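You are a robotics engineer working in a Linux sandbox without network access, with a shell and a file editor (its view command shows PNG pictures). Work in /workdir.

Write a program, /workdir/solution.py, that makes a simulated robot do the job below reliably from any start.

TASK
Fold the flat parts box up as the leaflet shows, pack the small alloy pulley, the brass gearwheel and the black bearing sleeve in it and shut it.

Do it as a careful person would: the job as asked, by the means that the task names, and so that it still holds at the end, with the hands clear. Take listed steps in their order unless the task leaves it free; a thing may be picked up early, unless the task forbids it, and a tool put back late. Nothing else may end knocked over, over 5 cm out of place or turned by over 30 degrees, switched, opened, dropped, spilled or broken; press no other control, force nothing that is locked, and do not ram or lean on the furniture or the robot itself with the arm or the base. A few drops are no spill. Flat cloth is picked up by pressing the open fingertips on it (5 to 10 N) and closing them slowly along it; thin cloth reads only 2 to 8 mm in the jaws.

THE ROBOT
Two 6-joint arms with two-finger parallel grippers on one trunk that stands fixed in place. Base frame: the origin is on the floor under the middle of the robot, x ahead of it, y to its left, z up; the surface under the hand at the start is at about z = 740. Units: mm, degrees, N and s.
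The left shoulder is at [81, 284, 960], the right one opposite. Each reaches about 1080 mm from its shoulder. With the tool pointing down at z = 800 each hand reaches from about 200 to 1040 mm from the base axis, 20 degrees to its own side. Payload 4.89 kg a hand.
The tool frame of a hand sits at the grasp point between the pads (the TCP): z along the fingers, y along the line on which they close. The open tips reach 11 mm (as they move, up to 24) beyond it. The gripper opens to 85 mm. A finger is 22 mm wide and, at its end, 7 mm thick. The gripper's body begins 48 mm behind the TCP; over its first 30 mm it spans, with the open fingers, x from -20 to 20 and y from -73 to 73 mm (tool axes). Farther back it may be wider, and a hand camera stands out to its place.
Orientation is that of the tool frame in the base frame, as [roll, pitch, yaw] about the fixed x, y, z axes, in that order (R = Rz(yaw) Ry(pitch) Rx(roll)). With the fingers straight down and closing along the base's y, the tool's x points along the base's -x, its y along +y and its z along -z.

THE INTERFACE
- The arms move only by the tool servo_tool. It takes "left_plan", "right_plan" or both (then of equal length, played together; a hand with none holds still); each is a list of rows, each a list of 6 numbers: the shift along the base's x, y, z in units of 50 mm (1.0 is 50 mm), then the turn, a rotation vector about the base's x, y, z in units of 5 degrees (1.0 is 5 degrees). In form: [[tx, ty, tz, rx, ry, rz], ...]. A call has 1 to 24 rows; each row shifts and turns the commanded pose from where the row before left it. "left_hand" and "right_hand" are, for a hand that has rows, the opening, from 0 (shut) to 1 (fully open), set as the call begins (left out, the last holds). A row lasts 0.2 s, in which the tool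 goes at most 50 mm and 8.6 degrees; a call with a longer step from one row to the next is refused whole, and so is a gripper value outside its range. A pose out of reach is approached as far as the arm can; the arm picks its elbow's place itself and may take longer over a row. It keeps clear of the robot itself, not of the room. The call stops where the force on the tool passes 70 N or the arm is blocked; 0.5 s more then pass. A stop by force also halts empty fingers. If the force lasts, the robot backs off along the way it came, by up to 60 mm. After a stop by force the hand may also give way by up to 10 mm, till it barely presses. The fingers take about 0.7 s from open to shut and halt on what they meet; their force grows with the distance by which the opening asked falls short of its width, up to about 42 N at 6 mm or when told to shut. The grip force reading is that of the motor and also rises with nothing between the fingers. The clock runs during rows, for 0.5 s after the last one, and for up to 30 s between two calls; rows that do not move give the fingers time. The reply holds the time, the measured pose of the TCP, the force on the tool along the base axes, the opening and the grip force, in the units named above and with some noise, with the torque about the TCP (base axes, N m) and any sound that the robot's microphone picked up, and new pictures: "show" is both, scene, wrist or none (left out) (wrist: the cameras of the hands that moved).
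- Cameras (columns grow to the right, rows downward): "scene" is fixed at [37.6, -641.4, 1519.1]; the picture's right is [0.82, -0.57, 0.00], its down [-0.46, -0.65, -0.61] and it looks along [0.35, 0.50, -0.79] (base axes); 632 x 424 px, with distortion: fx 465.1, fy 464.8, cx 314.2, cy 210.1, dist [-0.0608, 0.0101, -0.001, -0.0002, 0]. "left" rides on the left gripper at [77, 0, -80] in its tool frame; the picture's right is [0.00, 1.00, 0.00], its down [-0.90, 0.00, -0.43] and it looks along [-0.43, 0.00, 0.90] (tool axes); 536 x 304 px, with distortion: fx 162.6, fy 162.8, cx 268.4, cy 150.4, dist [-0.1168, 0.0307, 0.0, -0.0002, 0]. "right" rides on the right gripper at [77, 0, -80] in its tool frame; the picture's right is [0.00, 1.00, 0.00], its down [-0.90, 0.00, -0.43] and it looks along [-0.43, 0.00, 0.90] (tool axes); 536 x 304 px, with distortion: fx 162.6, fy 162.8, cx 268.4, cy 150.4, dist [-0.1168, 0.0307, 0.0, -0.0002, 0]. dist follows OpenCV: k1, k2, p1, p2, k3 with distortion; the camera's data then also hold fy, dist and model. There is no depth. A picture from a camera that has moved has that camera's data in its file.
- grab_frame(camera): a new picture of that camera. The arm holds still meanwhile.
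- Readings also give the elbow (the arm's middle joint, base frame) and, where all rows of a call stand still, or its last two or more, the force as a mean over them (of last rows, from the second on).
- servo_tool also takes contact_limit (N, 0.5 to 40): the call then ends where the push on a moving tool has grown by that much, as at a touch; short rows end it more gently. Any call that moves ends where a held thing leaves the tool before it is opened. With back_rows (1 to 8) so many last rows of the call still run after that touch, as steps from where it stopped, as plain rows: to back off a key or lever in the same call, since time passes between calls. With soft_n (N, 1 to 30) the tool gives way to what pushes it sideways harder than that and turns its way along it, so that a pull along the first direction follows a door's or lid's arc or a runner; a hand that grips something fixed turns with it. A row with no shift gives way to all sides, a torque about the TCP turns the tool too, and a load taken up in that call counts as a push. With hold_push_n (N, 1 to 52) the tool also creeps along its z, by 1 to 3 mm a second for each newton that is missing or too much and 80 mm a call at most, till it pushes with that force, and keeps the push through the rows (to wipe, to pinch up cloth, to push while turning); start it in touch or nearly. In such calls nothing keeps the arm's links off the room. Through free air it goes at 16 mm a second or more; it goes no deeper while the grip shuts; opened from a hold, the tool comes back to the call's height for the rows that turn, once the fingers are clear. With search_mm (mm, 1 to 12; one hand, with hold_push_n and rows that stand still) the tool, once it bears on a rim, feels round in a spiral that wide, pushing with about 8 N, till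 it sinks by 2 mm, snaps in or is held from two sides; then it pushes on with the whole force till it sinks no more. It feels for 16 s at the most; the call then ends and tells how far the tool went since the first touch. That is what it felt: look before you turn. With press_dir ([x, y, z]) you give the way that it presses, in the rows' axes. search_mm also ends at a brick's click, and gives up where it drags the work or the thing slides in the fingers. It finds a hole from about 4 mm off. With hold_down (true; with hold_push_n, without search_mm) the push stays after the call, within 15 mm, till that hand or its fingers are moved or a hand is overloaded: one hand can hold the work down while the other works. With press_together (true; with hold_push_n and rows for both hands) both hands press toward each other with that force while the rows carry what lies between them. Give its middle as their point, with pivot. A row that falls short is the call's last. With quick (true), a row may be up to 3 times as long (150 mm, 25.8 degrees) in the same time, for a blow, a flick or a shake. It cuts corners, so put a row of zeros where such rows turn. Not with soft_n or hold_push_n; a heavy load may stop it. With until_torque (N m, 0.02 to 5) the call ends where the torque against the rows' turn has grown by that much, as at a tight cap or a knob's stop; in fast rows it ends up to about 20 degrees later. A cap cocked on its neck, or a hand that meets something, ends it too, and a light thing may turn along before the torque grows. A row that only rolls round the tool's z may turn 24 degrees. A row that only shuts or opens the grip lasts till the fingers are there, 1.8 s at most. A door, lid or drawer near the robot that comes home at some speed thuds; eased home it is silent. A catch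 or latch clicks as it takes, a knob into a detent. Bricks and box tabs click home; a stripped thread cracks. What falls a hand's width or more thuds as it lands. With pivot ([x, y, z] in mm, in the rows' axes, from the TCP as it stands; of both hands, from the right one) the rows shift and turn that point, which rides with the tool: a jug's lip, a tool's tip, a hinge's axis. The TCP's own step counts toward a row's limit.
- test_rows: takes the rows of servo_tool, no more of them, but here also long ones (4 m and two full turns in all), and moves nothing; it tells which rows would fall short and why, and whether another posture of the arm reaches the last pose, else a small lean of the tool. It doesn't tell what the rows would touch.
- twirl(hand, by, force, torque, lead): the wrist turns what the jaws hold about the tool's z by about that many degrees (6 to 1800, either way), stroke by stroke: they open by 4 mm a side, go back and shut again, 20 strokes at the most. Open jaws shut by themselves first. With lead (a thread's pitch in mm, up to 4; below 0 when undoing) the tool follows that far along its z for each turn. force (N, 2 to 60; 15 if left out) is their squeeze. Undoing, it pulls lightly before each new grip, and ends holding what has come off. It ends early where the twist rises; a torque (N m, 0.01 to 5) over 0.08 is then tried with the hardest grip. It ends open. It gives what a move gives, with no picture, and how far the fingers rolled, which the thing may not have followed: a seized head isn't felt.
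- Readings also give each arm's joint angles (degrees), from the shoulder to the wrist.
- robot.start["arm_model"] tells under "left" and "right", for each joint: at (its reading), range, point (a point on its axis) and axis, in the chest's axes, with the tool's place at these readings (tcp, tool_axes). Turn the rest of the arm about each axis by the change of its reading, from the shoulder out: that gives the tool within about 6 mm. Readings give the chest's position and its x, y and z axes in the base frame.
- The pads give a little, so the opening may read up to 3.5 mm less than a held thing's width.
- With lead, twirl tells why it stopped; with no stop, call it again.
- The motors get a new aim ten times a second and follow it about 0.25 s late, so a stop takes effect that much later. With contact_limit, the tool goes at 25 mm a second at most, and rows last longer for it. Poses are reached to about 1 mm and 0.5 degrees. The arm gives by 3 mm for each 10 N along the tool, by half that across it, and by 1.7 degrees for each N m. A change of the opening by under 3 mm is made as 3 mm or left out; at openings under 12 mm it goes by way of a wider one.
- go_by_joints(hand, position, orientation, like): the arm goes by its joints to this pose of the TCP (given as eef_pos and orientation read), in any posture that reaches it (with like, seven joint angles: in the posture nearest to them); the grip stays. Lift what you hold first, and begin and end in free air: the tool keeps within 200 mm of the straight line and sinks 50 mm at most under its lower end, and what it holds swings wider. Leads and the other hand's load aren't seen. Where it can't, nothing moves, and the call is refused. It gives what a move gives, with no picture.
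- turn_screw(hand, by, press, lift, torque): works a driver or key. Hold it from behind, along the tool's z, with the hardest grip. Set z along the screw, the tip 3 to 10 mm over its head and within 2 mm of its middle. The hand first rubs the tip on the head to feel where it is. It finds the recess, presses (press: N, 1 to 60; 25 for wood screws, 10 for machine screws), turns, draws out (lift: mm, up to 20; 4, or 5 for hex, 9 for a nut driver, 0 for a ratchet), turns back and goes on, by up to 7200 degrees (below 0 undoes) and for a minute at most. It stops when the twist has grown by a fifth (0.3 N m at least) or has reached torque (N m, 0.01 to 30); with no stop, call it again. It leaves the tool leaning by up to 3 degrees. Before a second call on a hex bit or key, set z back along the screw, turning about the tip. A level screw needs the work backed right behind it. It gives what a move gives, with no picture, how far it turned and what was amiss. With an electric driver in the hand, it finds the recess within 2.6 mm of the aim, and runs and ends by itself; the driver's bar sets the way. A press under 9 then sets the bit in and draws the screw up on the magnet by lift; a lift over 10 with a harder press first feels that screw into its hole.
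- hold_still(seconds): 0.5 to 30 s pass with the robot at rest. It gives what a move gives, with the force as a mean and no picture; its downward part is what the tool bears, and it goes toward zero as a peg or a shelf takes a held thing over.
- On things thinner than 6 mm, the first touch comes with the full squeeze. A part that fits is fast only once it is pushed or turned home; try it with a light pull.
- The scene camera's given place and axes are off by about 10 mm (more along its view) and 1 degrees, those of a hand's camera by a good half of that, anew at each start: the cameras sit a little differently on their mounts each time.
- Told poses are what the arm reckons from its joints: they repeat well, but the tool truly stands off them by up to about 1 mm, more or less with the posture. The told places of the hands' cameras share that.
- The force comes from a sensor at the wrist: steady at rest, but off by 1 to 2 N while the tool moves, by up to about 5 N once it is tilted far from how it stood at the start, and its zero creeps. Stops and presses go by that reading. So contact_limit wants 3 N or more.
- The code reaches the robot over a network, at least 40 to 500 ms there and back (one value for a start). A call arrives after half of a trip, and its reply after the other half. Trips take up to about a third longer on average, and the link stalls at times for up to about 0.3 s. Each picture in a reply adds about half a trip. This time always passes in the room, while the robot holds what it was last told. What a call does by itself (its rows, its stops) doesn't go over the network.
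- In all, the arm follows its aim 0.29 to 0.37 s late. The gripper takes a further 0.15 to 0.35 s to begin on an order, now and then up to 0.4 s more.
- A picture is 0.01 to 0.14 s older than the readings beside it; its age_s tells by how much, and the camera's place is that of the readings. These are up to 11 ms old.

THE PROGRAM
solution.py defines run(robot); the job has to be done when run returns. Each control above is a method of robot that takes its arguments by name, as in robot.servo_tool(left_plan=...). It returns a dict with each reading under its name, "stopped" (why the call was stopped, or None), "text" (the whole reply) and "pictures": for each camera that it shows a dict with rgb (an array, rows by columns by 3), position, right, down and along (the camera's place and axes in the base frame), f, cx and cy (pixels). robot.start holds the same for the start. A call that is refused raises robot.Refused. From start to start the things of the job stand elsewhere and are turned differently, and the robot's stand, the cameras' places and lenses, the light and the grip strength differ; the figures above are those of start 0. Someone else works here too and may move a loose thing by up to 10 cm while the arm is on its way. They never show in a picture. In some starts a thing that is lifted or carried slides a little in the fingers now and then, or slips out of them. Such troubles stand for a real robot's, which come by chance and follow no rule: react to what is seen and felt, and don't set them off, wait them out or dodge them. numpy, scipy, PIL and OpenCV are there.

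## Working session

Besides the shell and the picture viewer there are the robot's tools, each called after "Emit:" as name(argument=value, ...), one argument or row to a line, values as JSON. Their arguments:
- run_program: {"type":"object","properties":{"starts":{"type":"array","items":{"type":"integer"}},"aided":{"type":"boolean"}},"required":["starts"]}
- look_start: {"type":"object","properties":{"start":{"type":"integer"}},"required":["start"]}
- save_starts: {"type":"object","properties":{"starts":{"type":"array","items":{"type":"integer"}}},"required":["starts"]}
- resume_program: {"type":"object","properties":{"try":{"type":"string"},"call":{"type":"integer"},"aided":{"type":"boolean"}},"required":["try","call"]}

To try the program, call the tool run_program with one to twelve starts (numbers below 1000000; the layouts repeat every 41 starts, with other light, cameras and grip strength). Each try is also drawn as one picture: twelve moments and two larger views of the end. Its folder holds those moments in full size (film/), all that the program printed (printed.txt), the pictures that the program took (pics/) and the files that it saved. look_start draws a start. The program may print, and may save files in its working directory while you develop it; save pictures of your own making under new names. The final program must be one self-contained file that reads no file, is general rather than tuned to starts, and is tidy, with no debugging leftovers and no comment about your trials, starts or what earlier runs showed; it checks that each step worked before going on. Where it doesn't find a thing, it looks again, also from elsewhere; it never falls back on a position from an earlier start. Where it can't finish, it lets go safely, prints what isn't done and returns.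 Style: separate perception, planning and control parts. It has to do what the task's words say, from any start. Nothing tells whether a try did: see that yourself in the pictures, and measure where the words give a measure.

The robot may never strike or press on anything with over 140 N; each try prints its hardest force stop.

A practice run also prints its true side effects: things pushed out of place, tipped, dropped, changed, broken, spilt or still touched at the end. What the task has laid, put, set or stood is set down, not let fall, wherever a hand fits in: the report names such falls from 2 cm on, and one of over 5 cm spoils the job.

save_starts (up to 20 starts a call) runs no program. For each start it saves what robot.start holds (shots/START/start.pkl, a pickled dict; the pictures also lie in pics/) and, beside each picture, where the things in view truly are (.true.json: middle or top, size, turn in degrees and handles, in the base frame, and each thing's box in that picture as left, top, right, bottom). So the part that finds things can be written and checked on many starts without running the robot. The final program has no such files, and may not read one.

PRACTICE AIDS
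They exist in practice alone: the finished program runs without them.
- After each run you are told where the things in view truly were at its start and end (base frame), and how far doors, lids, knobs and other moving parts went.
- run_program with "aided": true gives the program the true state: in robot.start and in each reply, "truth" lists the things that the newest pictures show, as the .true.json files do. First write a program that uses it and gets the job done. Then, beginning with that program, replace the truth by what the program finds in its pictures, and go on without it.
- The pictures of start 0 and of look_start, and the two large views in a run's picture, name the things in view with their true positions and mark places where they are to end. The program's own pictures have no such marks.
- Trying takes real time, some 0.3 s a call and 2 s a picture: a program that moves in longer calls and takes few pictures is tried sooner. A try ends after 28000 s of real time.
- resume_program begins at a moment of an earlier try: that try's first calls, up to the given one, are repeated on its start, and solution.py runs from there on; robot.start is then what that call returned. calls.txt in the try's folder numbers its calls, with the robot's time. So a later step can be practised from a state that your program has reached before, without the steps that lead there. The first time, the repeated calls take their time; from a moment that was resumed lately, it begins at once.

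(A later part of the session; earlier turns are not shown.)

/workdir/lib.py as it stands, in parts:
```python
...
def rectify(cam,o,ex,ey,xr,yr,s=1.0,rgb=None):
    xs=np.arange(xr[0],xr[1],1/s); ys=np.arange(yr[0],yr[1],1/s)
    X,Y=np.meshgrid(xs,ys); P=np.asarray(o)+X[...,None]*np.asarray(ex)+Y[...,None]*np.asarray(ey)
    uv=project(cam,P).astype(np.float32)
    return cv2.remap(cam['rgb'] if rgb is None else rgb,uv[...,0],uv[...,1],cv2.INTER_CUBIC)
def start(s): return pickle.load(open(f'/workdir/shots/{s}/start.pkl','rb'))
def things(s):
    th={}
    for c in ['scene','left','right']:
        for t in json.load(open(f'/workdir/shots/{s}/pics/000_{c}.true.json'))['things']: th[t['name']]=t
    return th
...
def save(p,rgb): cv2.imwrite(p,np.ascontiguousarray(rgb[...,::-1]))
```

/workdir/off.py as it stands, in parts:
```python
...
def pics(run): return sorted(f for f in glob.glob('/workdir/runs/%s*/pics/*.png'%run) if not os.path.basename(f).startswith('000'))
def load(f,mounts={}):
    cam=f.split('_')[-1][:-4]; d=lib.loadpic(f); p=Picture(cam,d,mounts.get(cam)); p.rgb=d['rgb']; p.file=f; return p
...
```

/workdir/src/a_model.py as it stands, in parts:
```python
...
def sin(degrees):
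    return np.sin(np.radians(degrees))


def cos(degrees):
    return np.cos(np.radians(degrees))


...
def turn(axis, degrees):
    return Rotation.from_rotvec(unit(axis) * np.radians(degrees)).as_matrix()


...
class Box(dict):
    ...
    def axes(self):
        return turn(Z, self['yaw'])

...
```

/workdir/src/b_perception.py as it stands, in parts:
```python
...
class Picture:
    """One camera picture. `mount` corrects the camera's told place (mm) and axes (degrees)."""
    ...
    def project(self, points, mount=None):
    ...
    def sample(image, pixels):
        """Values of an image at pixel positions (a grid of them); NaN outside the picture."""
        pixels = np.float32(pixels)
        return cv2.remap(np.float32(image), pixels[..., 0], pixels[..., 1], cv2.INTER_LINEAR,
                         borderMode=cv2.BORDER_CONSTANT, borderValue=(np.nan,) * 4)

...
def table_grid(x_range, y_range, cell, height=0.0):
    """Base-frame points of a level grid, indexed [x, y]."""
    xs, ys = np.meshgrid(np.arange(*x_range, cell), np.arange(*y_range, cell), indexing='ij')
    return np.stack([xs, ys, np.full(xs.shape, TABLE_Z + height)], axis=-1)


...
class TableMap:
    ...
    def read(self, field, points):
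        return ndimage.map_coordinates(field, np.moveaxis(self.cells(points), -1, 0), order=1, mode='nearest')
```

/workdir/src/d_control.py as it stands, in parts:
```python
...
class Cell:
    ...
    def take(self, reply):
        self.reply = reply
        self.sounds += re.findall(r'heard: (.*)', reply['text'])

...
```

```bash
cd /workdir
cat off.py lib.py mont.py; cat tp1.py; ls shots | head -50 | tr '\n' ' '; ls shots/1 shots/1/pics; cat shots/1/pics/*left.true.json | head -c 900; ls runs/049_start0/pics | head -30 | tr '\n' ' '
```

```text
import lib, time, sys, glob, os
exec(''.join(open('/workdir/src/%s.py'%n).read() for n in ('a_model','b_perception','c_planning')))
np.set_printoptions(precision=1, suppress=True, linewidth=220)
def pics(run): return sorted(f for f in glob.glob('/workdir/runs/%s*/pics/*.png'%run) if not os.path.basename(f).startswith('000'))
def load(f,mounts={}):
    cam=f.split('_')[-1][:-4]; d=lib.loadpic(f); p=Picture(cam,d,mounts.get(cam)); p.rgb=d['rgb']; p.file=f; return p
def overlay(p,box,k=2,edges=True):
    im=cv2.resize(p.rgb,None,fx=k,fy=k,interpolation=cv2.INTER_CUBIC); pl=box.placements()
    for n,(R,t) in pl.items():
        cv2.polylines(im,[np.int32(((p.project((OUTLINES[n]+CARD/2*Z)@R.T+t)+0.5)*k-0.5)*8)],True,(0,0,255),1,cv2.LINE_AA,3)
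    if edges:
        for u in match_edges(p,box,3).pixels: cv2.circle(im,tuple(np.int32((u+0.5)*k-0.5)),1,(255,0,0),-1)
    return im
import numpy as np, cv2, json, pickle
def project(cam,P):
    P=np.asarray(P,float); d=P-np.asarray(cam['position'])
    z=d@np.asarray(cam['along']); x=d@np.asarray(cam['right'])/z; y=d@np.asarray(cam['down'])/z
    k1,k2,p1,p2,k3=cam['dist']; r2=x*x+y*y; g=1+k1*r2+k2*r2*r2+k3*r2**3
    xd=x*g+2*p1*x*y+p2*(r2+2*x*x); yd=y*g+p1*(r2+2*y*y)+2*p2*x*y
    u=cam['f']*xd+cam['cx']; v=cam['fy']*yd+cam['cy']
    u=np.where(z>1,u,-1e4); 
    return np.stack([u,v],-1)
def rectify(cam,o,ex,ey,xr,yr,s=1.0,rgb=None):
    xs=np.arange(xr[0],xr[1],1/s); ys=np.arange(yr[0],yr[1],1/s)
    X,Y=np.meshgrid(xs,ys); P=np.asarray(o)+X[...,None]*np.asarray(ex)+Y[...,None]*np.asarray(ey)
    uv=project(cam,P).astype(np.float32)
    return cv2.remap(cam['rgb'] if rgb is None else rgb,uv[...,0],uv[...,1],cv2.INTER_CUBIC)
def start(s): return pickle.load(open(f'/workdir/shots/{s}/start.pkl','rb'))
def things(s):
    th={}
    for c in ['scene','left','right']:
        for t in json.load(open(f'/workdir/shots/{s}/pics/000_{c}.true.json'))['things']: th[t['name']]=t
    return th
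def loadpic(path):
    c=json.load(open(path.replace('.png','.json'))); c['rgb']=cv2.imread(path)[...,::-1].copy(); return c
def save(p,rgb): cv2.imwrite(p,np.ascontiguousarray(rgb[...,::-1]))
import sys,cv2,numpy as np,glob
def mont(files,out,cols=3,scale=1.0,crop=None):
    ims=[]
    for f in files:
        im=cv2.imread(f)
        if crop: im=im[crop[1]:crop[3],crop[0]:crop[2]]
        im=cv2.resize(im,None,fx=scale,fy=scale,interpolation=cv2.INTER_CUBIC)
        cv2.putText(im,f.split('/')[-1],(4,14),0,0.5,(0,255,255),1); ims.append(im)
    h=max(i.shape[0] for i in ims); w=max(i.shape[1] for i in ims)
    ims=[np.pad(i,((0,h-i.shape[0]),(0,w-i.shape[1]),(0,0))) for i in ims]
    while len(ims)%cols: ims.append(np.zeros_like(ims[0]))
    cv2.imwrite(out,np.vstack([np.hstack(ims[i:i+cols]) for i in range(0,len(ims),cols)]))
if __name__=='__main__':
    mont(sys.argv[3:],'/workdir/v/m.png',int(sys.argv[1]),float(sys.argv[2]))
import lib, time, sys
exec(open('src/a_model.py').read()+open('src/b_perception.py').read())
for s in range(44):
    d=lib.start(s); b=lib.things(s)['flat parts box']; t=time.time()
    P=[Picture(c,d['pictures'][c]) for c in ('scene','left','right')]
    g=find_blank(P)
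    if g is None: print(s,'none'); continue
    e=lambda g:np.round([g['x']-b['centre'][0],g['y']-b['centre'][1],wrap(g['yaw']-b['yaw']+180)],1)
    t1=time.time(); f=fit_box(P,g,calibrate=True)
    print(s,e(g),e(f.box),round(f.agreement,2),f.count,round(t1-t,1),round(time.time()-t1,1))
0 1 10 11 12 13 14 15 16 17 18 19 2 20 21 22 23 24 25 26 27 28 29 3 30 31 32 33 34 35 36 37 38 39 4 40 41 42 43 5 6 7 8 9 shots/1:
pics
start.pkl

shots/1/pics:
000_left.json
000_left.png
000_left.true.json
000_right.json
000_right.png
000_right.true.json
000_scene.json
000_scene.png
000_scene.true.json
{"time_s": 0.0, "things": [{"name": "flat parts box", "centre": [430.0, -211.0, 741.0], "size": [183.0, 173.0, 3.0], "yaw": 179.0, "tilt": 0, "foot_top_z": [740.0, 743.0], "box": [-579, -352, 78, 58]}, {"name": "small alloy pulley", "centre": [574.0, 94.0, 748.0], "size": [52.0, 52.0, 17.0], "yaw": -22.0, "tilt": 0, "foot_top_z": [740.0, 757.0], "box": [170, 62, 200, 92]}, {"name": "flat parts box inside", "top": [430.0, -212.0, 743.0], "size": [156.0, 136.0], "yaw": 179.0}, {"name": "brass gearwheel", "centre": [469.0, 100.0, 748.0], "size": [48.0, 47.0, 16.0], "yaw": 33.0, "tilt": 0, "foot_top_z": [740.0, 756.0], "box": [162, -1, 194, 34]}, {"name": "black bearing sleeve", "centre": [558.0, 176.0, 748.0], "size": [44.0, 44.0, 17.0], "yaw": -41.0, "tilt": 0, "foot_top_z": [740.0, 757.0], "box": [211, 54, 236, 79]}, {"name": "flat parts box left back ear", "centre": [546.0, -326.0, 741.0000_left.json 000_left.png 000_right.json 000_right.png 000_scene.json 000_scene.png 003_right.json 003_right.png 006_right.json 006_right.png 008_right.json 008_right.png 011_right.json 011_right.png 015_left.json 015_left.png 017_left.json 017_left.png 020_left.json 020_left.png 037_right.json 037_right.png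 039_right.json 039_right.png 042_right.json 042_right.png 044_right.json 044_right.png 048_left.json 048_left.png 
```

```bash
cd /workdir; cat > tp4.py <<'E'
from off import *
import json
N=['small alloy pulley','brass gearwheel','black bearing sleeve']
rows=[]
for s in range(44):
    d=lib.start(s); T=lib.things(s); c=d['pictures']['left']; row=[]
    for n in N:
        if n not in T: row.append(np.zeros((90,90,3),np.uint8)); continue
        o=np.array(T[n]['centre']); o[2]=757
        im=lib.rectify(c,o,-Y,-X,(-45,45),(-45,45),1.0).copy(); row.append(im)
    r=np.hstack(row); cv2.putText(r,str(s),(2,12),0,0.45,(255,255,0),1); rows.append(r)
rows.append(np.zeros_like(r))
lib.save('v/m.png',np.vstack([np.hstack(rows[i:i+5]) for i in range(0,45,5)]))
P=np.array([[lib.things(s)[n]['centre'][:2] if n in lib.things(s) else [np.nan]*2 for n in N] for s in range(41)])
print(np.nanmin(P,axis=(0,1)),np.nanmax(P,axis=(0,1)),np.isnan(P).sum())
print(np.sort([min(np.linalg.norm(p[i]-p[j]) for i,j in ((0,1),(0,2),(1,2))) for p in P]))
print({tuple(lib.things(s)[n]['size']) for s in range(44) for n in N if n in lib.things(s)})
print({n for s in range(44) for n in lib.things(s) if not n.startswith('flat')})
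E
python3 tp4.py
```

```text
[240. -13.] [684. 379.] 0
[ 76.1  81.5  81.8  83.5  84.   85.7  86.5  88.   88.2  88.8  91.7  92.6  93.   99.   99.8 101.1 105.6 105.9 106.  106.9 110.6 113.4 116.6 116.8 119.8 119.9 120.3 121.2 121.9 123.9 132.  137.  140.  142.3 143.8 163.7
 167.4 171.  182.7 197.3 200.6]
{(52.0, 52.0, 17.0), (44.0, 44.0, 17.0), (48.0, 47.0, 16.0)}
{'brass gearwheel', 'black bearing sleeve', 'small alloy pulley', 'leaflet'}
```

View /workdir/v/m.png

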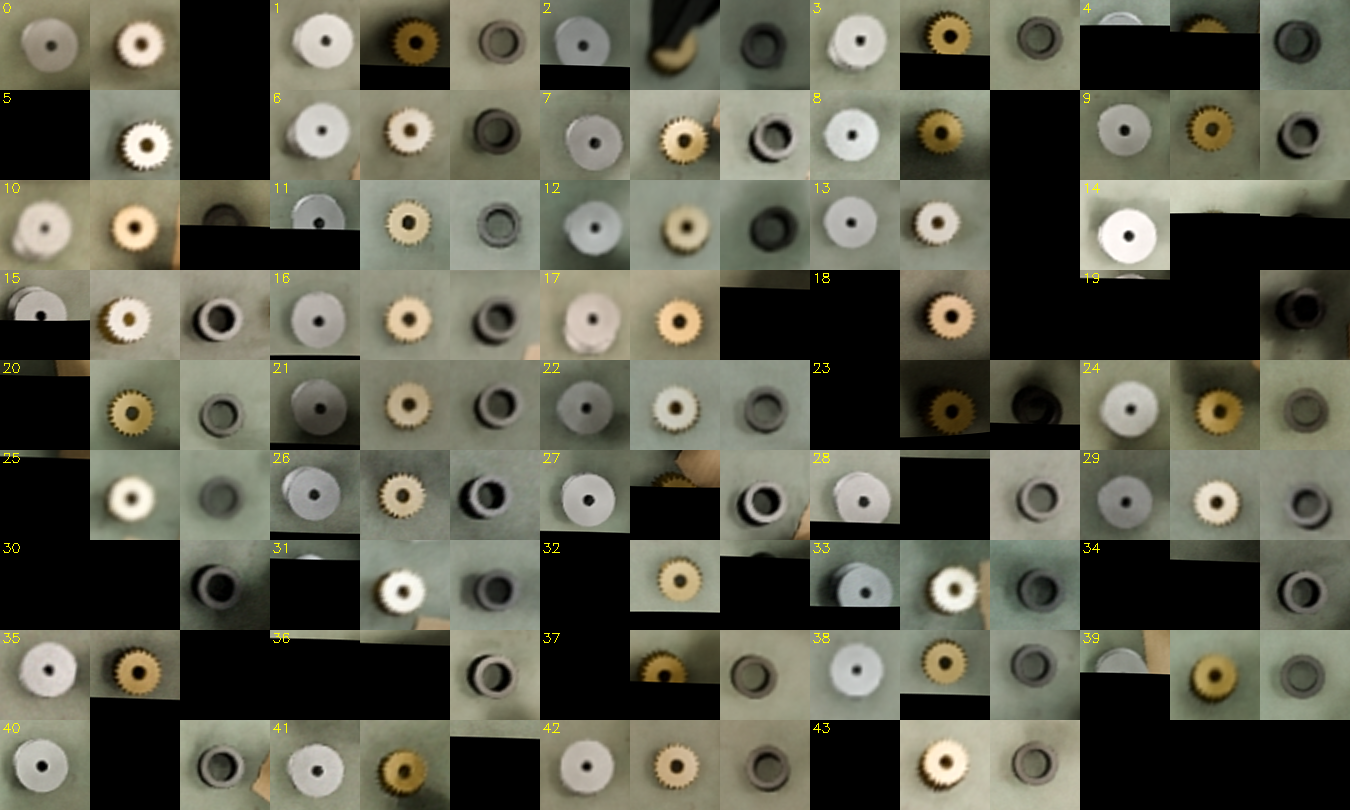

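```bash
cd /workdir; cat > tp5.py <<'E'
from off import *
N=['small alloy pulley','brass gearwheel','black bearing sleeve']
print(lib.things(0)['leaflet'])
for s in range(41):
    T=lib.things(s); L=T.get('leaflet')
    P=np.array([T[n]['centre'][:2] for n in N])
    if L is None: print(s,'no leaflet'); continue
    R=turn(Z,L['yaw'])[:2,:2]; q=(P-L['centre'][:2])@R; d=np.linalg.norm(np.maximum(0,np.abs(q)-np.array(L['size'][:2])/2),axis=1)
    print(s,L['centre'][:2],L['yaw'],int(d.min()),P[d.argmin()],end=' | ' if s%2==0 else '\n')
E
python3 tp5.py
```

```text
{'name': 'leaflet', 'centre': [772.0, -48.0, 873.0], 'size': [420.0, 193.0, 265.0], 'yaw': -95.0, 'tilt': 0, 'foot_top_z': [740.0, 1005.0], 'box': [178, 152, 409, 308]}
0 [772.0, -48.0] -95.0 125 [571. 192.] | 1 [789.0, -98.0] -84.0 97 [574.  94.]
2 [822.0, -156.0] -96.0 132 [675. 173.] | 3 no leaflet
4 [764.0, -112.0] -81.0 212 [470. 213.] | 5 [753.0, -118.0] -94.0 145 [625. 236.]
6 [860.0, -161.0] -97.0 124 [657.   0.] | 7 [863.0, -82.0] -77.0 61 [665.  75.]
8 [748.0, -79.0] -88.0 92 [594. 205.] | 9 [731.0, -172.0] -97.0 197 [555. 215.]
10 [821.0, 20.0] -89.0 62 [660. 133.] | 11 [831.0, -174.0] -96.0 210 [552.  93.]
12 [794.0, 32.0] -90.0 132 [596. 327.] | 13 [828.0, -78.0] -84.0 85 [632.  47.]
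14 [780.0, -164.0] -85.0 169 [518. 121.] | 15 no leaflet
16 [810.0, -74.0] -90.0 58 [655. -13.] | 17 [775.0, -200.0] -105.0 95 [684. 108.]
18 [752.0, -186.0] -94.0 152 [543. 114.] | 19 [738.0, -299.0] -83.0 104 [602.   1.]
20 [745.0, -273.0] -88.0 224 [565. 145.] | 21 [777.0, -155.0] -89.0 88 [588.  52.]
22 [870.0, -142.0] -94.0 223 [573. 133.] | 23 [762.0, 42.0] -71.0 191 [421. 272.]
24 [765.0, -120.0] -95.0 165 [519.  78.] | 25 [787.0, -119.0] -92.0 61 [636.  72.]
26 no leaflet
27 [779.0, -86.0] -81.0 112 [585. 197.]
28 [777.0, -133.0] -106.0 221 [599. 264.] | 29 [792.0, -216.0] -108.0 315 [457.  85.]
30 [776.0, -232.0] -85.0 146 [576.  88.] | 31 [817.0, -187.0] -82.0 56 [639.  25.]
32 [706.0, -177.0] -83.0 166 [440. 102.] | 33 [754.0, -220.0] -84.0 212 [515. 153.]
34 [800.0, -177.0] -91.0 174 [557. 123.] | 35 [734.0, -104.0] -90.0 121 [633. 227.]
36 [791.0, -33.0] -91.0 153 [557. 239.] | 37 [811.0, -266.0] -83.0 294 [522. 173.]
38 [750.0, -277.0] -106.0 207 [576. 106.] | 39 [728.0, -277.0] -105.0 87 [635.  19.]
40 [872.0, -122.0] -94.0 207 [579.  40.] | 
```

```bash
cd /workdir; cat > exp/pf.py <<'E'
Part = namedtuple('Part', 'name radius bore')
PARTS = [Part('small alloy pulley', 26, 5), Part('brass gearwheel', 22.5, 5.5), Part('black bearing sleeve', 22, 15)]
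PART_HEIGHT = 17.0
Sighting = namedtuple('Sighting', 'part place score')
M0=0.012
def ring_score(directions, radius, cell):
    span = np.arange(-int(radius / cell) - 4, int(radius / cell) + 5) * cell
    offsets = span[:, None] + 1j * span[None, :]
    weights = np.exp(-0.5 * ((np.abs(offsets) - radius) / 1.5) ** 2)
    kernel = weights / weights.sum() * np.exp(2j * np.angle(offsets))
    return sum(cv2.filter2D(np.float32(take(directions)), -1, np.float32(take(kernel))) for take in (np.real, np.imag))

def fields(picture, grid, cell):
    pixels = picture.project(grid)
    layers = np.dstack([picture.light, 3 * picture.green, picture.logs[..., 0] - picture.logs[..., 2]])
    along_x, along_y = np.gradient(picture.sample(layers, pixels), cell, axis=(0, 1))
    slopes = np.nan_to_num(np.sum((along_x + 1j * along_y) ** 2, axis=2))
    strength = np.abs(slopes)
    return slopes / (strength + 0.25*ndimage.maximum_filter(strength, int(9/cell)|1)+M0 ** 2)
E
cat > tp6.py <<'E'
from off import *
exec(open('exp/pf.py').read())
cell=1.5; out=[]; FP=[]
for s in range(44):
    d=lib.start(s); T=lib.things(s); p=Picture('left',d['pictures']['left'])
    grid=table_grid((180,800),(-120,500),cell,17); F=fields(p,grid,cell)
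    S=np.array([[ring_score(F,r,cell) for r in (q.radius,q.bore)] for q in PARTS]); tot=S.mean(axis=1)*0.5+S.min(axis=1)*0.5
    far=np.ones(F.shape,bool); line=''
    for i,q in enumerate(PARTS):
        c=np.array(T[q.name]['centre']); near=np.linalg.norm(grid[...,:2]-c[:2],axis=-1); far&=near>15
        u=p.project(c+np.array([[28,0,9],[-28,0,9],[0,28,9],[0,-28,9]]))
        if (u<0).any() or (u[:,0]>535).any() or (u[:,1]>303).any(): line+=' '*28; continue
        k=np.unravel_index(np.argmax(tot.max(axis=0)*(near<15)),near.shape); v=[tot[j][max(0,k[0]-2):k[0]+3,max(0,k[1]-2):k[1]+3].max() for j in range(3)]
        line+='%2d %2d %2d %s (%2d %2d) d%4.1f   | '%(*(np.array(v)*100),' ' if np.argmax(v)==i else '!',*(S[i][:,k[0],k[1]]*100),near[k])
    k=np.unravel_index(np.argmax(tot*far),tot.shape); print('%2d'%s,line,'FP %2d'%(100*tot[k]),k[0],grid[k[1:]][:2])
E
python3 tp6.py
```

```text
 0 56 27  9   (54 61) d 6.0   | 44 64 28   (67 63) d 6.0   |                              FP 37 2 [450.  166.5]
 1 56 24  6   (55 58) d11.2   |                             18 23 46   (45 47) d10.0   |  FP 30 2 [474.   82.5]
 2                             15 22 27 ! (29 17) d13.2   | 22 25 46   (47 46) d 3.5   |  FP 36 2 [441. 240.]
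 3 56 38 11   (61 54) d 7.8   |                             16 22 52   (58 49) d 8.6   |  FP 40 2 [357.  -49.5]
 4                                                         16 22 42   (41 42) d 5.0   |  FP 35 2 [477.  226.5]
 5                             45 63 20   (62 66) d14.9   |                              FP 62 1 [615.  223.5]
 6 58 30  7   (62 56) d 7.5   | 39 60 28   (59 64) d 7.1   | 18 24 45   (50 43) d 4.2   |  FP 23 2 [499.5 -27. ]
 7 52 24  6   (51 57) d11.4   | 44 59 26   (57 63) d11.9   | 21 20 31   (24 52) d12.0   |  FP 31 2 [384.  103.5]
 8 57 35  8   (66 53) d 3.5   | 42 60 27   (60 61) d 5.6   |                              FP 26 2 [687.  48.]
 9 57 32  7   (63 55) d 5.6   | 38 55 29   (57 54) d 6.9   | 21 25 34   (38 33) d 5.7   |  FP 34 2 [430.5 268.5]
10 63 46 14   (62 65) d 3.0   | 43 60 30   (66 57) d 2.5   |                              FP 39 2 [345.  78.]
11                             41 58 30   (56 66) d 3.5   | 18 23 45   (45 47) d 4.7   |  FP 33 2 [ 345.  -100.5]
12 58 32  8   (59 58) d 9.8   | 52 61 36   (60 63) d12.0   | 24 31 47   (50 45) d 8.5   |  FP 37 2 [595.5 309. ]
13 54 38  9   (65 51) d 5.8   | 33 55 29   (53 60) d 7.4   |                              FP 29 2 [636.   61.5]
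14 52 20  6   (52 52) d11.7   |                                                          FP 28 1 [439.5  -9. ]
15                             35 55 23   (53 60) d 8.3   | 15 17 39   (39 39) d 4.9   |  FP 30 2 [669.  127.5]
16 55 26  5   (57 54) d 6.3   | 47 65 33   (63 70) d 5.3   | 28 28 34   (36 33) d 7.0   |  FP 21 2 [738.  -61.5]
17 52 36 10   (48 63) d 8.7   | 44 64 28   (64 67) d 8.1   |                              FP 31 2 [ 360.  -109.5]
18                             37 57 21   (56 59) d 6.2   |                              FP 24 2 [ 712.5 -108. ]
19                                                         18 22 35   (35 35) d 7.4   |  FP 31 2 [630.  -64.5]
20                             37 50 24   (49 54) d 8.3   | 17 21 35   (32 41) d10.6   |  FP 34 2 [408. -66.]
21 45 23  1   (41 55) d 5.4   | 47 59 31   (58 63) d 3.6   | 19 18 34   (28 52) d 7.2   |  FP 32 2 [390.  -28.5]
22 55 26  7   (58 53) d 2.7   | 41 57 29   (56 62) d 2.5   | 17 20 40   (39 43) d 1.8   |  FP 30 2 [429.  -49.5]
23                             38 48 20   (46 55) d 8.5   |                              FP 29 2 [528.  481.5]
24 55 26  7   (57 55) d 7.5   | 51 62 29   (64 62) d 7.4   | 22 25 51   (64 46) d 4.5   |  FP 27 2 [712.5 -84. ]
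25                             46 66 35   (67 66) d 5.4   | 20 26 52   (51 53) d 3.4   |  FP 33 2 [733.5  10.5]
26 52 30  6   (50 58) d 1.8   | 36 53 27   (50 63) d 2.1   | 18 19 34   (32 40) d 3.5   |  FP 27 2 [652.5 118.5]
27 55 24  6   (56 55) d 6.1   |                             17 18 35   (33 40) d 6.3   |  FP 37 2 [435. 150.]
28                                                         15 20 35   (40 33) d 5.2   |  FP 43 2 [424.5 138. ]
29 56 33  8   (61 55) d 7.1   | 38 62 30   (61 63) d 7.8   | 25 23 36   (39 36) d13.1   |  FP 33 2 [594.  286.5]
30                                                         17 19 39   (37 44) d 5.2   |  FP 23 2 [576.  103.5]
31                             38 62 31   (61 64) d 6.3   | 22 24 39   (38 42) d 6.3   |  FP 29 2 [628.5  36. ]
32                                                                                      FP 33 2 [534.  -67.5]
33                             47 65 27   (67 65) d 9.7   | 20 21 42   (41 45) d10.4   |  FP 29 2 [508.5 138. ]
34                                                         16 21 38   (36 43) d 8.0   |  FP 26 2 [451.5 -27. ]
35 56 26  6   (61 54) d 6.9   |                                                          FP 33 2 [544.5  69. ]
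36                                                         13 15 34   (37 33) d 7.0   |  FP 27 2 [505.5 222. ]
37                                                         17 22 45   (51 43) d10.1   |  FP 37 2 [523.5 189. ]
38 61 43 10   (68 59) d 6.1   |                             17 22 44   (44 45) d 9.0   |  FP 39 2 [478.5 -24. ]
39                             58 64 32   (63 66) d 0.7   | 23 30 55   (62 53) d 2.1   |  FP 38 2 [ 565.5 -100.5]
40 52 25  6   (55 51) d 3.5   |                             12 15 38   (35 47) d 2.5   |  FP 28 2 [522.  -49.5]
41 59 30  7   (59 60) d 5.2   | 53 58 33   (60 57) d 7.0   |                              FP 35 2 [381.  169.5]
42 56 28  7   (64 53) d 1.4   | 39 52 26   (48 66) d 1.4   | 16 19 43   (42 46) d 2.0   |  FP 38 2 [483.  12.]
43                             43 56 26   (54 62) d 3.0   | 16 20 41   (40 45) d 2.2   |  FP 22 2 [448.5 127.5]
```

```bash
cd /workdir; cat > tp7.py <<'E'
from off import *
import json
def hand(op):
    r=np.interp(op,[0,20,42.8,60,72,85.2],[24,23.8,22.2,19,15.8,11]); h=op/2
    bx=lambda xs,pts:[(x,y,z) for x in xs for y,z in pts]
    out=[bx((-22,22),[(-48,-48),(48,-48),(-48,-70),(48,-70)])]
    for s in(-1,1):
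        out.append(bx((-13,13),[(s*(h-1),r+1),(s*(h+10),r+1),(s*(h-1),r-42),(s*(h+12),r-42)]))
        out.append(bx((-20,20),[(s*(h-1),r-36),(s*(h+14),r-33),(s*(h+34),r-52),(s*(h/2+52),-65),(0,-65),(0,-48)]))
    return [np.array(o,float) for o in out]
ims=[]
def show(p,pos,R,op):
    im=np.uint8(255*(p.rgb/255)**0.55).copy()
    for H in hand(op): cv2.polylines(im,[cv2.convexHull(np.int32(p.project(H@R.T+pos)))],True,(255,0,0),1)
    ims.append(im)
for s in (3,12,25):
    d=lib.start(s); p=Picture('left',d['pictures']['left']); p.rgb=d['pictures']['left']['rgb']
    R=Rotation.from_euler('xyz',d['left_orientation'],degrees=True).as_matrix(); show(p,np.array(d['left_eef_pos']),R,85)
    print((p.position-d['left_eef_pos'])@R,np.round(p.axes@R,2).tolist(),p.focal,p.rgb.shape)
loc=(p.position-d['left_eef_pos'])@R; A=p.axes@R
d=lib.start(0); p=Picture('left',d['pictures']['left']); R=Rotation.from_euler('xyz',d['left_orientation'],degrees=True).as_matrix(); loc=(p.position-d['left_eef_pos'])@R; A=p.axes@R
for f in [f for f in pics('049') if 'left' in f][1::6][:3]:
    p=load(f); R=p.axes.T@A; show(p,p.position-R@loc,R,0)
lib.save('v/m.png',np.vstack([np.hstack(ims[i:i+2]) for i in range(0,6,2)]))
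E
python3 tp7.py
```

```text
[ 76.7  -0.2 -80. ] [[-0.0, 1.0, -0.0], [-0.9, -0.0, -0.43], [-0.43, -0.0, 0.9]] [162.6 162.8] (304, 536, 3)
[ 76.8  -0.1 -79.9] [[-0.0, 1.0, -0.0], [-0.9, -0.0, -0.43], [-0.43, 0.0, 0.9]] [162.6 162.8] (304, 536, 3)
[ 77.1  -0.4 -79.7] [[-0.0, 1.0, -0.0], [-0.9, -0.0, -0.43], [-0.43, 0.0, 0.9]] [162.6 162.8] (304, 536, 3)Traceback (most recent call last):
  File "/workdir/tp7.py", line 24, in <module>
    lib.save('v/m.png',np.vstack([np.hstack(ims[i:i+2]) for i in range(0,6,2)]))
                       ~~~~~~~~~^^^^^^^^^^^^^^^^^^^^^^^^^^^^^^^^^^^^^^^^^^^^^^^
    return _nx.concatenate(arrs, 0, dtype=dtype, casting=casting)
           ~~~~~~~~~~~~~~~^^^^^^^^^^^^^^^^^^^^^^^^^^^^^^^^^^^^^^^
ValueError: all the input array dimensions except for the concatenation axis must match exactly, but along dimension 1, the array at index 0 has size 1072 and the array at index 2 has size 536
```

View /workdir/v/m.png

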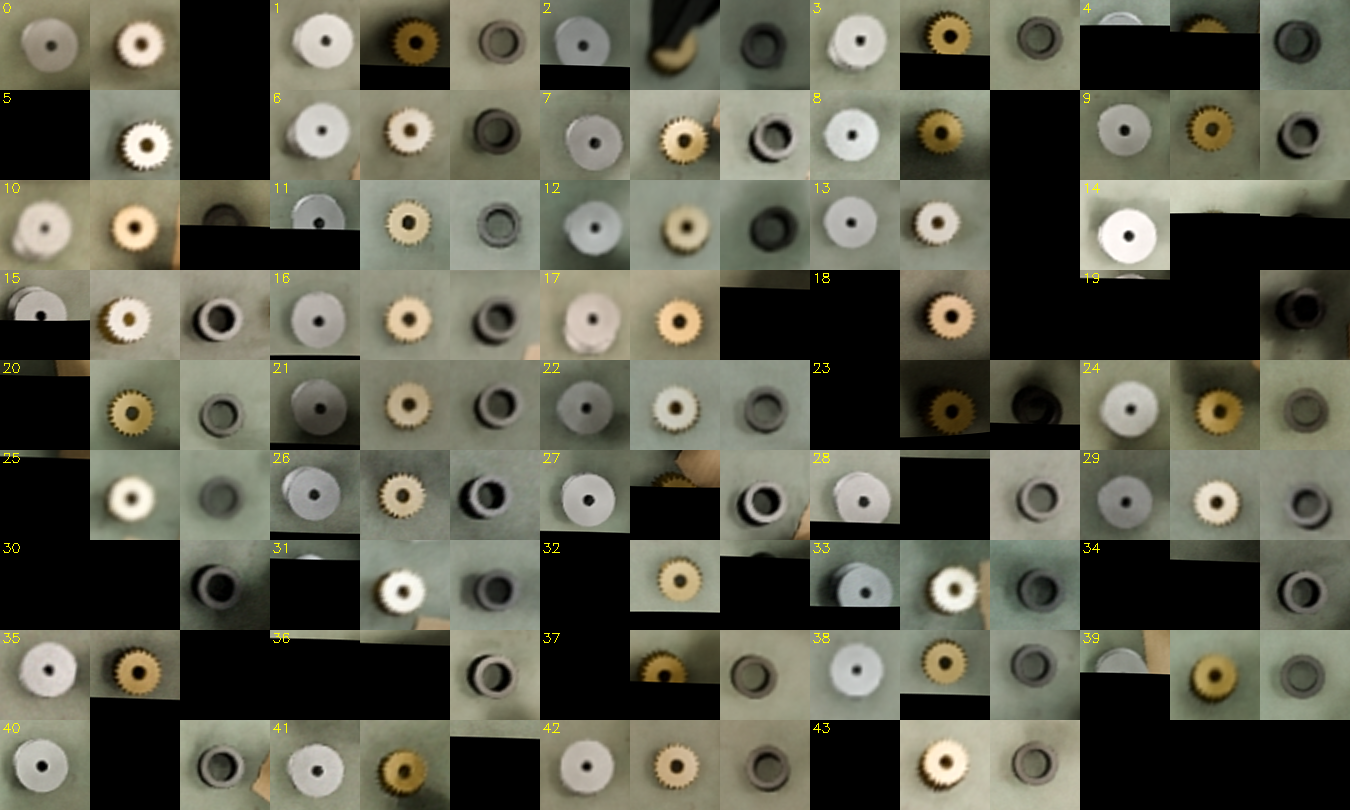

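```bash
cd /workdir; sed -i "s/\[1::6\]\[:3\]/[1::4][:3]/" tp7.py; python3 tp7.py >/dev/null
```

```text
(no output)
```

View /workdir/v/m.png

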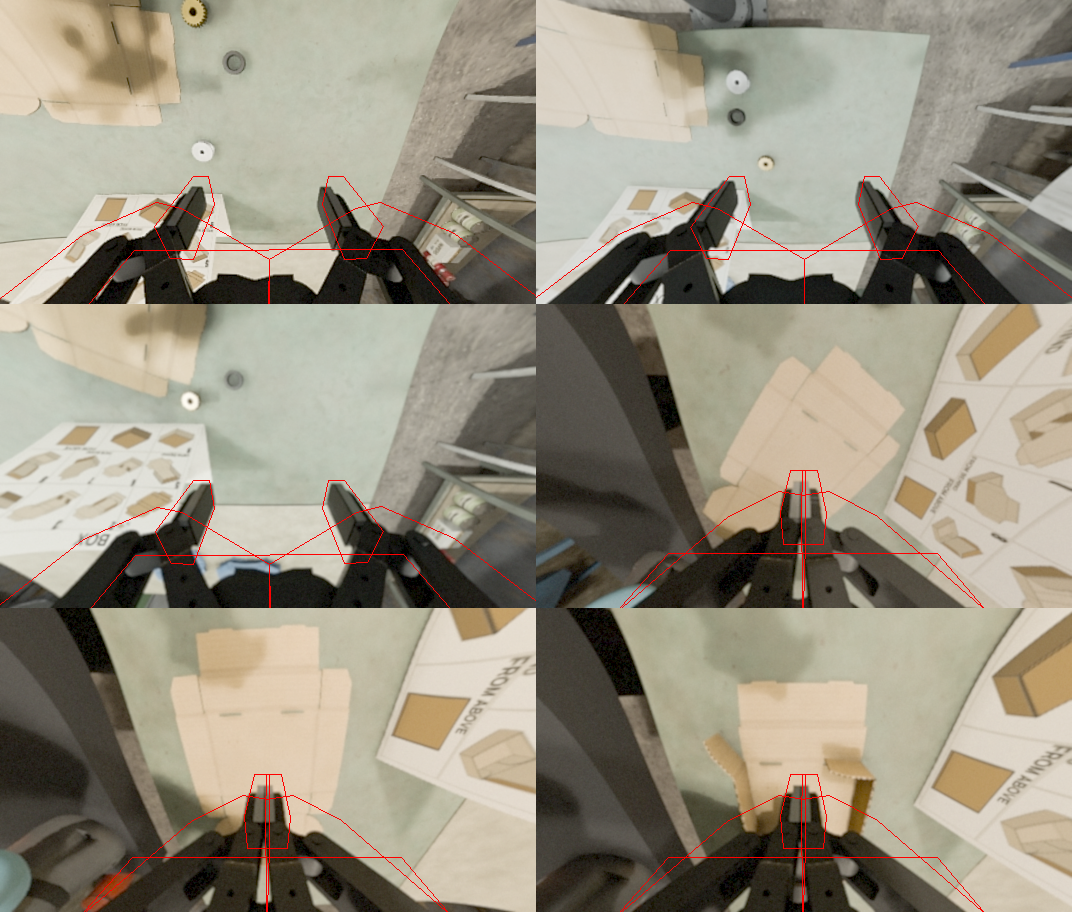

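```bash
cd /workdir; cat > exp/pf.py <<'E'
Part = namedtuple('Part', 'name radius bore')
PARTS = [Part('small alloy pulley', 26, 5), Part('brass gearwheel', 22.5, 5.5), Part('black bearing sleeve', 22, 15)]
PART_HEIGHT = 17.0
M0=0.012; LOC=0.1; SD=0.6
def ring_score(directions, radius, cell, sectors=6):
    span = np.arange(-int(radius / cell) - 4, int(radius / cell) + 5) * cell
    offsets = span[:, None] + 1j * span[None, :]
    ring = np.exp(-0.5 * ((np.abs(offsets) - radius) / 1.4) ** 2)
    sector = np.floor(np.angle(offsets) / (2 * np.pi) * sectors) % sectors
    scores = []
    for k in range(sectors):
        kernel = ring * (sector == k) / ring[sector == k].sum() * np.exp(2j * np.angle(offsets))
        scores.append(sum(cv2.filter2D(np.float32(take(directions)), -1, np.float32(take(kernel))) for take in (np.real, np.imag)))
    return np.mean(scores, axis=0) - SD * np.std(scores, axis=0)

def fields(picture, grid, cell):
    pixels = picture.project(grid)
    layers = np.dstack([picture.light, 3 * picture.green, picture.logs[..., 0] - picture.logs[..., 2]])
    layers[int(picture.centre[1] + 0.14 * picture.focal[1]):] = np.nan
    along_x, along_y = np.gradient(picture.sample(layers, pixels), cell, axis=(0, 1))
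    slopes = np.nan_to_num(np.sum((along_x + 1j * along_y) ** 2, axis=2))
    strength = np.abs(slopes)
    return slopes / (strength + LOC*ndimage.maximum_filter(strength, int(9/cell)|1)+M0 ** 2)
E
cat > tp6.py <<'E'
from off import *
exec(open('exp/pf.py').read())
cell=1.5
D=[(lib.things(s),Picture('left',lib.start(s)['pictures']['left'])) for s in range(44)]
for M0,LOC,SD in [(0.012,0.25,0.6),(0.012,0.1,0.6),(0.012,0.0,0.6),(0.02,0.03,0.6),(0.008,0.03,0.6),(0.012,0.03,1.0)]:
  R=[[],[],[]]; FP=[[],[],[]]; bad=0
  for T,p in D:
    grid=table_grid((180,800),(-120,500),cell,17); F=fields(p,grid,cell)
    S=np.array([[ring_score(F,r,cell) for r in (q.radius,q.bore)] for q in PARTS]); tot=S.mean(axis=1)*0.5+S.min(axis=1)*0.5
    far=np.ones(F.shape,bool)
    for i,q in enumerate(PARTS):
        c=np.array(T[q.name]['centre']); near=np.linalg.norm(grid[...,:2]-c[:2],axis=-1); far&=near>25
        u=p.project(c+np.array([[28,0,9],[-28,0,9],[0,28,9],[0,-28,9]]))
        if (u<0).any() or (u[:,0]>535).any() or (u[:,1]>172).any(): continue
        v=(tot*(near<20)).max(axis=(1,2)); R[i].append(v[i]); bad+=np.argmax(v)!=i
    for i in range(3): FP[i].append((tot[i]*far).max())
  print(M0,LOC,SD,'bad',bad,'true',[np.int32(np.sort(r)[[0,1,2,len(r)//2]]*100) for r in R],'FP',[np.int32(np.sort(r)[-3:]*100) for r in FP])
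E
time python3 tp6.py
```

```text
0.012 0.25 0.6 bad 0 true [array([38, 46, 47, 53], dtype=int32), array([42, 43, 50, 57], dtype=int32), array([25, 25, 26, 33], dtype=int32)] FP [array([19, 21, 21], dtype=int32), array([23, 25, 31], dtype=int32), array([33, 38, 51], dtype=int32)]
0.012 0.1 0.6 bad 0 true [array([49, 58, 60, 69], dtype=int32), array([55, 55, 64, 72], dtype=int32), array([37, 37, 37, 48], dtype=int32)] FP [array([24, 24, 25], dtype=int32), array([28, 29, 41], dtype=int32), array([42, 49, 64], dtype=int32)]
0.012 0.0 0.6 bad 1 true [array([62, 74, 74, 88], dtype=int32), array([69, 71, 80, 88], dtype=int32), array([58, 58, 61, 72], dtype=int32)] FP [array([28, 29, 30], dtype=int32), array([32, 34, 53], dtype=int32), array([57, 63, 79], dtype=int32)]
0.02 0.03 0.6 bad 0 true [array([55, 65, 66, 77], dtype=int32), array([63, 64, 69, 79], dtype=int32), array([43, 44, 44, 56], dtype=int32)] FP [array([18, 19, 20], dtype=int32), array([21, 21, 34], dtype=int32), array([41, 47, 63], dtype=int32)]
0.008 0.03 0.6 bad 0 true [array([58, 69, 71, 82], dtype=int32), array([64, 65, 76, 84], dtype=int32), array([49, 52, 53, 64], dtype=int32)] FP [array([31, 35, 38], dtype=int32), array([42, 44, 55], dtype=int32), array([61, 63, 78], dtype=int32)]
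0.012 0.03 1.0 bad 0 true [array([51, 62, 63, 78], dtype=int32), array([58, 61, 71, 81], dtype=int32), array([42, 44, 44, 57], dtype=int32)] FP [array([20, 22, 23], dtype=int32), array([28, 28, 44], dtype=int32), array([47, 55, 71], dtype=int32)]
real	1m48.572s
user	1m44.974s
sys	0m1.879s
```

```bash
cd /workdir; cat > tp6.py <<'E'
from off import *
exec(open('exp/pf.py').read())
cell=1.5; M0,LOC,SD=0.016,0.0,0.8; ims=[]; out=[]
for s in range(44):
    T=lib.things(s); d=lib.start(s)['pictures']['left']; p=Picture('left',d)
    grid=table_grid((180,800),(-120,500),cell,17); F=fields(p,grid,cell)
    S=np.array([ring_score(F,r,cell) for r in (22,15)]); tot=S.mean(axis=0)*0.5+S.min(axis=0)*0.5
    far=np.ones(F.shape,bool)
    for q in PARTS: far&=np.linalg.norm(grid[...,:2]-T[q.name]['centre'][:2],axis=-1)>25
    k=np.unravel_index(np.argmax(tot*far),tot.shape); im=lib.rectify(d,grid[k],-Y,-X,(-60,60),(-60,60),1.0).copy(); cv2.putText(im,'%d %.2f'%(s,tot[k]),(2,12),0,0.45,(255,255,0),1); out.append((tot[k],s,grid[k],im))
out.sort(key=lambda o:-o[0]); print([(o[1],o[2]) for o in out[:8]])
lib.save('v/m.png',np.hstack([o[3] for o in out[:8]]))
E
python3 tp6.py
```

```text
[(5, array([478.5, 231. , 757. ])), (28, array([426. , 139.5, 757. ])), (27, array([433.5, 148.5, 757. ])), (42, array([483.,  12., 757.])), (10, array([459., 198., 757.])), (3, array([357., -51., 757.])), (9, array([429. , 268.5, 757. ])), (38, array([478.5, -25.5, 757. ]))]
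```

View /workdir/v/m.png

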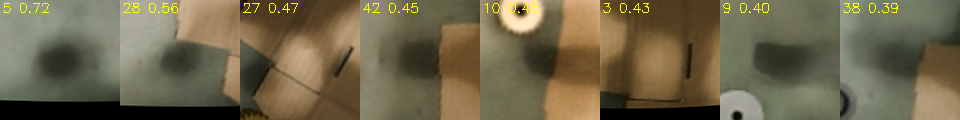

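```bash
cd /workdir; cat > tp6.py <<'E'
from off import *
exec(open('exp/pf.py').read())
cell=1.5; M0,LOC,SD=0.016,0.0,0.8; ims=[]; out=[]
def contrast(p,c,q):
    a=np.arange(0,360,15); ring=lambda rs:np.nanmedian(p.sample(np.dstack([p.green,p.logs[...,0]-p.logs[...,2],p.light]),p.project(c+np.array([[r*np.c_[cos(a),sin(a),0*a]][0] for r in rs]))).reshape(-1,3),axis=0)
    return ring(np.linspace(q.bore+2,q.radius-2,3))-ring(q.radius+np.array([8,12,16]))
Tr=[[],[],[]]
for s in range(44):
    T=lib.things(s); d=lib.start(s)['pictures']['left']; p=Picture('left',d)
    grid=table_grid((180,800),(-120,500),cell,17); F=fields(p,grid,cell); far=np.ones(F.shape,bool)
    for i,q in enumerate(PARTS):
        c=np.array(T[q.name]['centre']); near=np.linalg.norm(grid[...,:2]-c[:2],axis=-1); far&=near>25
        S=np.array([ring_score(F,r,cell) for r in (q.radius,q.bore)]); tot=S.mean(axis=0)*0.5+S.min(axis=0)*0.5
        u=p.project(c+np.array([[28,0,9],[-28,0,9],[0,28,9],[0,-28,9]]))
        if (u<0).any() or (u[:,0]>535).any() or (u[:,1]>172).any(): continue
        k=np.unravel_index(np.argmax(tot*(near<20)),tot.shape); Tr[i].append((tot[k],*contrast(p,grid[k],q)))
    k=np.unravel_index(np.argmax(tot*far),tot.shape); out.append((tot[k],*contrast(p,grid[k],q)))
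for t in Tr: print(np.int32(100*np.percentile(t,[0,10,50,90,100],axis=0).T).tolist())
print(np.int32(100*np.array(sorted(out)[-8:])).tolist())
E
python3 tp6.py
```

```text
[[57, 70, 84, 91, 92], [-9, -8, -6, -4, -4], [-19, -13, -9, -7, -5], [3, 21, 32, 42, 46]]
[[66, 77, 86, 92, 95], [-8, -7, -5, 0, 3], [-12, 0, 18, 72, 97], [-19, -6, 22, 46, 67]]
[[51, 55, 66, 75, 83], [-9, -6, -4, -2, -1], [-5, -3, 0, 3, 8], [-96, -56, -35, 11, 18]]
[[38, 0, 2, -36], [39, 0, 3, -49], [43, 0, -11, 44], [44, 4, -3, -43], [44, 1, 5, -46], [46, 0, -14, 48], [55, 2, 1, -30], [71, 1, 3, -44]]
```

```bash
cd /workdir; grep -l "left the tool" runs/04[0-3]*/printed.txt; for r in 040 041 042; do echo == $r; grep -n -i -B3 -A3 "left the tool\|slid" runs/$r*/printed.txt | cut -c1-210 | tail -32; done; grep -n "def pack" -A22 exp/*.py | head -50
```

```text
runs/040_start1/printed.txt
runs/041_start1/printed.txt
== 040
8-   0 tip [-0.5 83.4 26.5] err [-0.6  0.1  1.4] F [-0.4  0.   1. ] M [ 0. -2.  0.] op 9.6 28.5
9->> 0 bw=34 fw=90 iw=99 lbe=88 ls=89 lid=-1 rbe=84 rfe=90 rlw=97 rs=89 wt=81 [458.0, -271.0, 742.0] -165.0 0 t 410.7
10->> frame bw=34 fw=90 iw=99 lbe=88 llw=95 ls=89 lf=98 rbe=84 rfe=90 rlw=97 rs=89 wt=80 [457.0, -271.0, 741.0] -165.0 0 t 420.5
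11:STOP stopped in row 5 (left hand): the held thing left the tool; the commanded pose is now the measured one
12-   carry tip [176.2 277.3  99.9] err [0. 0. 0.] F [-0.2  0.4  0.7] M [-1.  2.  0.] op 44.9 0.1
13-   down tip [-40.2 -28.5  10.1] err [-0.1 -0.5  3. ] F [0.9 1.1 6.5] M [-1.  1.  0.] op 53.5 0.7
14:STOP stopped in row 5 (left hand): the held thing left the tool; the commanded pose is now the measured one
15-   carry tip [ 95.  290.6 100. ] err [0. 0. 0.] F [0.1 0.2 0.2] M [-1.  1.  0.] op 39.9 0.0
16-   down tip [ 39.9 -27.5   5.5] err [-0.1  0.5  0. ] F [-0.3 -0.   0.4] M [-0.  0.  0.] op 39.9 0.1
17-   carry tip [ -0.8  30.2 100. ] err [-0.8  0.2 -0.6] F [-0.6 -0.4 -1. ] M [-0.  2.  0.] op 43.9 26.9
== 041
4-   down tip [-39.5 -28.2   7.4] err [ 0.6 -0.2  1.5] F [-0.7  0.3  3.2] M [-0.  1.  0.] op 51.5 27.7
5-   grip tip [108.1 355.4   3.2] err [ 0.4  0.2 -0.2] F [-0.6  0.5  0.6] M [-1.  1.  0.] op 47.5 27.4
6-   lift tip [108.  355.7  18.4] err [ 0.3  0.6 -0. ] F [-0.3  0.1 -1.7] M [-0.  1. -0.] op 47.5 28.1
7:STOP stopped in row 6 (left hand): the held thing left the tool; the commanded pose is now the measured one
8-   carry tip [ 85.  225.3  97.6] err [0. 0. 0.] F [-0.1 -0.4  0. ] M [0. 1. 0.] op 19.1 2.0
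9-   grip tip [ 97.1 381.5   3.7] err [ 0.1 -0.3  0.4] F [-0.3  0.4  0.6] M [-1.  1.  0.] op 47.2 27.8
10-   lift tip [ 97.  381.5  18.3] err [-0.1 -0.3 -0. ] F [-0.6  0.5 -1.5] M [-0.  1. -0.] op 47.2 28.1
== 042
exp/b2.py:166:def pack(w,L,parts):
exp/b2.py-167-    for (x,y,d),to,cam in zip(parts,((-40,-28),(40,-28),(0,30)),(-X,-X,Y)):
exp/b2.py-168-        p=w.R.T@(A(x,y,740)-w.o); L.set(orient(-Z,cam),75,0)
exp/b2.py-169-        L.go(p+Z*120,p+Z*10,still=2); L.tare(); L.set(op=d-7); L.go(p+Z*3,still=5)
exp/b2.py-170-        L.go(p+Z*100,A(*to,100),still=4); L.rp('carry'); L.go(A(*to,20),A(*to,5.5),step=20,still=3); L.rp('down')
exp/b2.py-171-        L.set(op=d+10); L.by((0,0,0),still=3); L.by((0,0,110))
exp/b2.py:172:def packing(w,L):
exp/b2.py-173-    for n,d,to,cam in (('small alloy pulley',52,(-40,-28),-X),('brass gearwheel',47,(40,-28),-X),('black bearing sleeve',44,(0,30),Y)):
exp/b2.py-174-      for k in range(4):
exp/b2.py-175-        L.set(orient(-Z,cam),75,0); L.go((150,280,160),still=2); L.sync(); T=truth(w.r.grab_frame(camera='left'))
exp/b2.py-176-        p=w.R.T@(A(*T[n]['centre'][:2],740)-w.o); p[2]=T[n]['foot_top_z'][0]-740
exp/b2.py-177-        L.go(p+Z*100,p+Z*10,still=2); L.tare(); L.set(op=0); L.by((0,0,0),still=5)
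exp/b2.py-178-        L.op=d; t=L.plan(p+Z*66,A(*to,66),A(*to,14),step=25)+[L.pose(A(*to,6))]*3; L.op=0; w.play({L:t}); L.rp('down')
exp/b2.py-179-        if w.last['stopped']: L.by((0,0,80)); continue
exp/b2.py-180-        L.set(op=d+10); L.by((0,0,0),still=3); L.by((0,0,110)); break
--
exp/g6.py:1:def packing(w,L):
exp/g6.py-2-    for n,d,to,cam in (('small alloy pulley',52,(-40,-28),-X),('brass gearwheel',47,(40,-28),-X),('black bearing sleeve',44,(0,30),Y)):
exp/g6.py-3-      for k in range(4):
exp/g6.py-4-        L.set(orient(-Z,cam),75,0); L.go((150,280,160),still=2); L.sync(); T=truth(w.r.grab_frame(camera='left'))
exp/g6.py-5-        p=w.R.T@(A(*T[n]['centre'][:2],740)-w.o); p[2]=T[n]['foot_top_z'][0]-740
exp/g6.py-6-        L.go(p+Z*100,p+Z*10,still=2); L.tare(); L.set(op=0); L.by((0,0,0),still=5)
exp/g6.py-7-        L.op=d; t=L.plan(p+Z*66,A(*to,66),A(*to,14),step=25)+[L.pose(A(*to,6))]*3; L.op=0; w.play({L:t}); L.rp('down')
exp/g6.py-8-        if w.last['stopped']: L.by((0,0,80)); continue
exp/g6.py-9-        L.set(op=d+10); L.by((0,0,0),still=3); L.by((0,0,110)); break
exp/g6.py-10-def main(w,L,R):
exp/g6.py-11-    w.o=A(457,-271,740); w.R=rot(Z,15); packing(w,L)
exp/g6.py-12-    w.frame(('left','right'))
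exp/g6.py-13-    L.set(lean(50),0,0); L.go((0,110,130),(0,86,72),still=3); L.press(15)
exp/g6.py-14-    R.set(lean(-75),0,0); s=130
exp/g6.py-15-    a1=lambda a,r=53+s,k=4: A(0,-86.6-r*C(a)-k*S(a),1.5+r*S(a)-k*C(a))
exp/g6.py-16-    a2=lambda l,k=3: A(0,-86.6+s*S(l)-k*C(l),54.5+s*C(l)+k*S(l))
exp/g6.py-17-    R.go((0,-380,200),(0,-340,90),a1(24),still=2); R.sync(); R.tare()
exp/g6.py-18-    R.go(*[a1(a) for a in range(30,91,6)],still=2); R.rp('up'); w.ang('up',('right',))
exp/g6.py-19-    for ls in ((10,20,30,40),(50,60),(66,72),(78,),(84,),(88,),(91,)):
exp/g6.py-20-        R.go(*[(a2(l),lean(-75+l*0.6)) for l in ls],still=2,step=12); R.rp(ls[-1]); w.ang('',('right',))
exp/g6.py-21-        if R.F()[2]>25: break
exp/g6.py-22-    w.wait(5); R.by((0,-10,40),step=5); w.ang('released',('right','left')); R.by((0,-60,100)); L.by((0,20,60)); w.wait(5); w.ang('end',('right','left','scene'))
```

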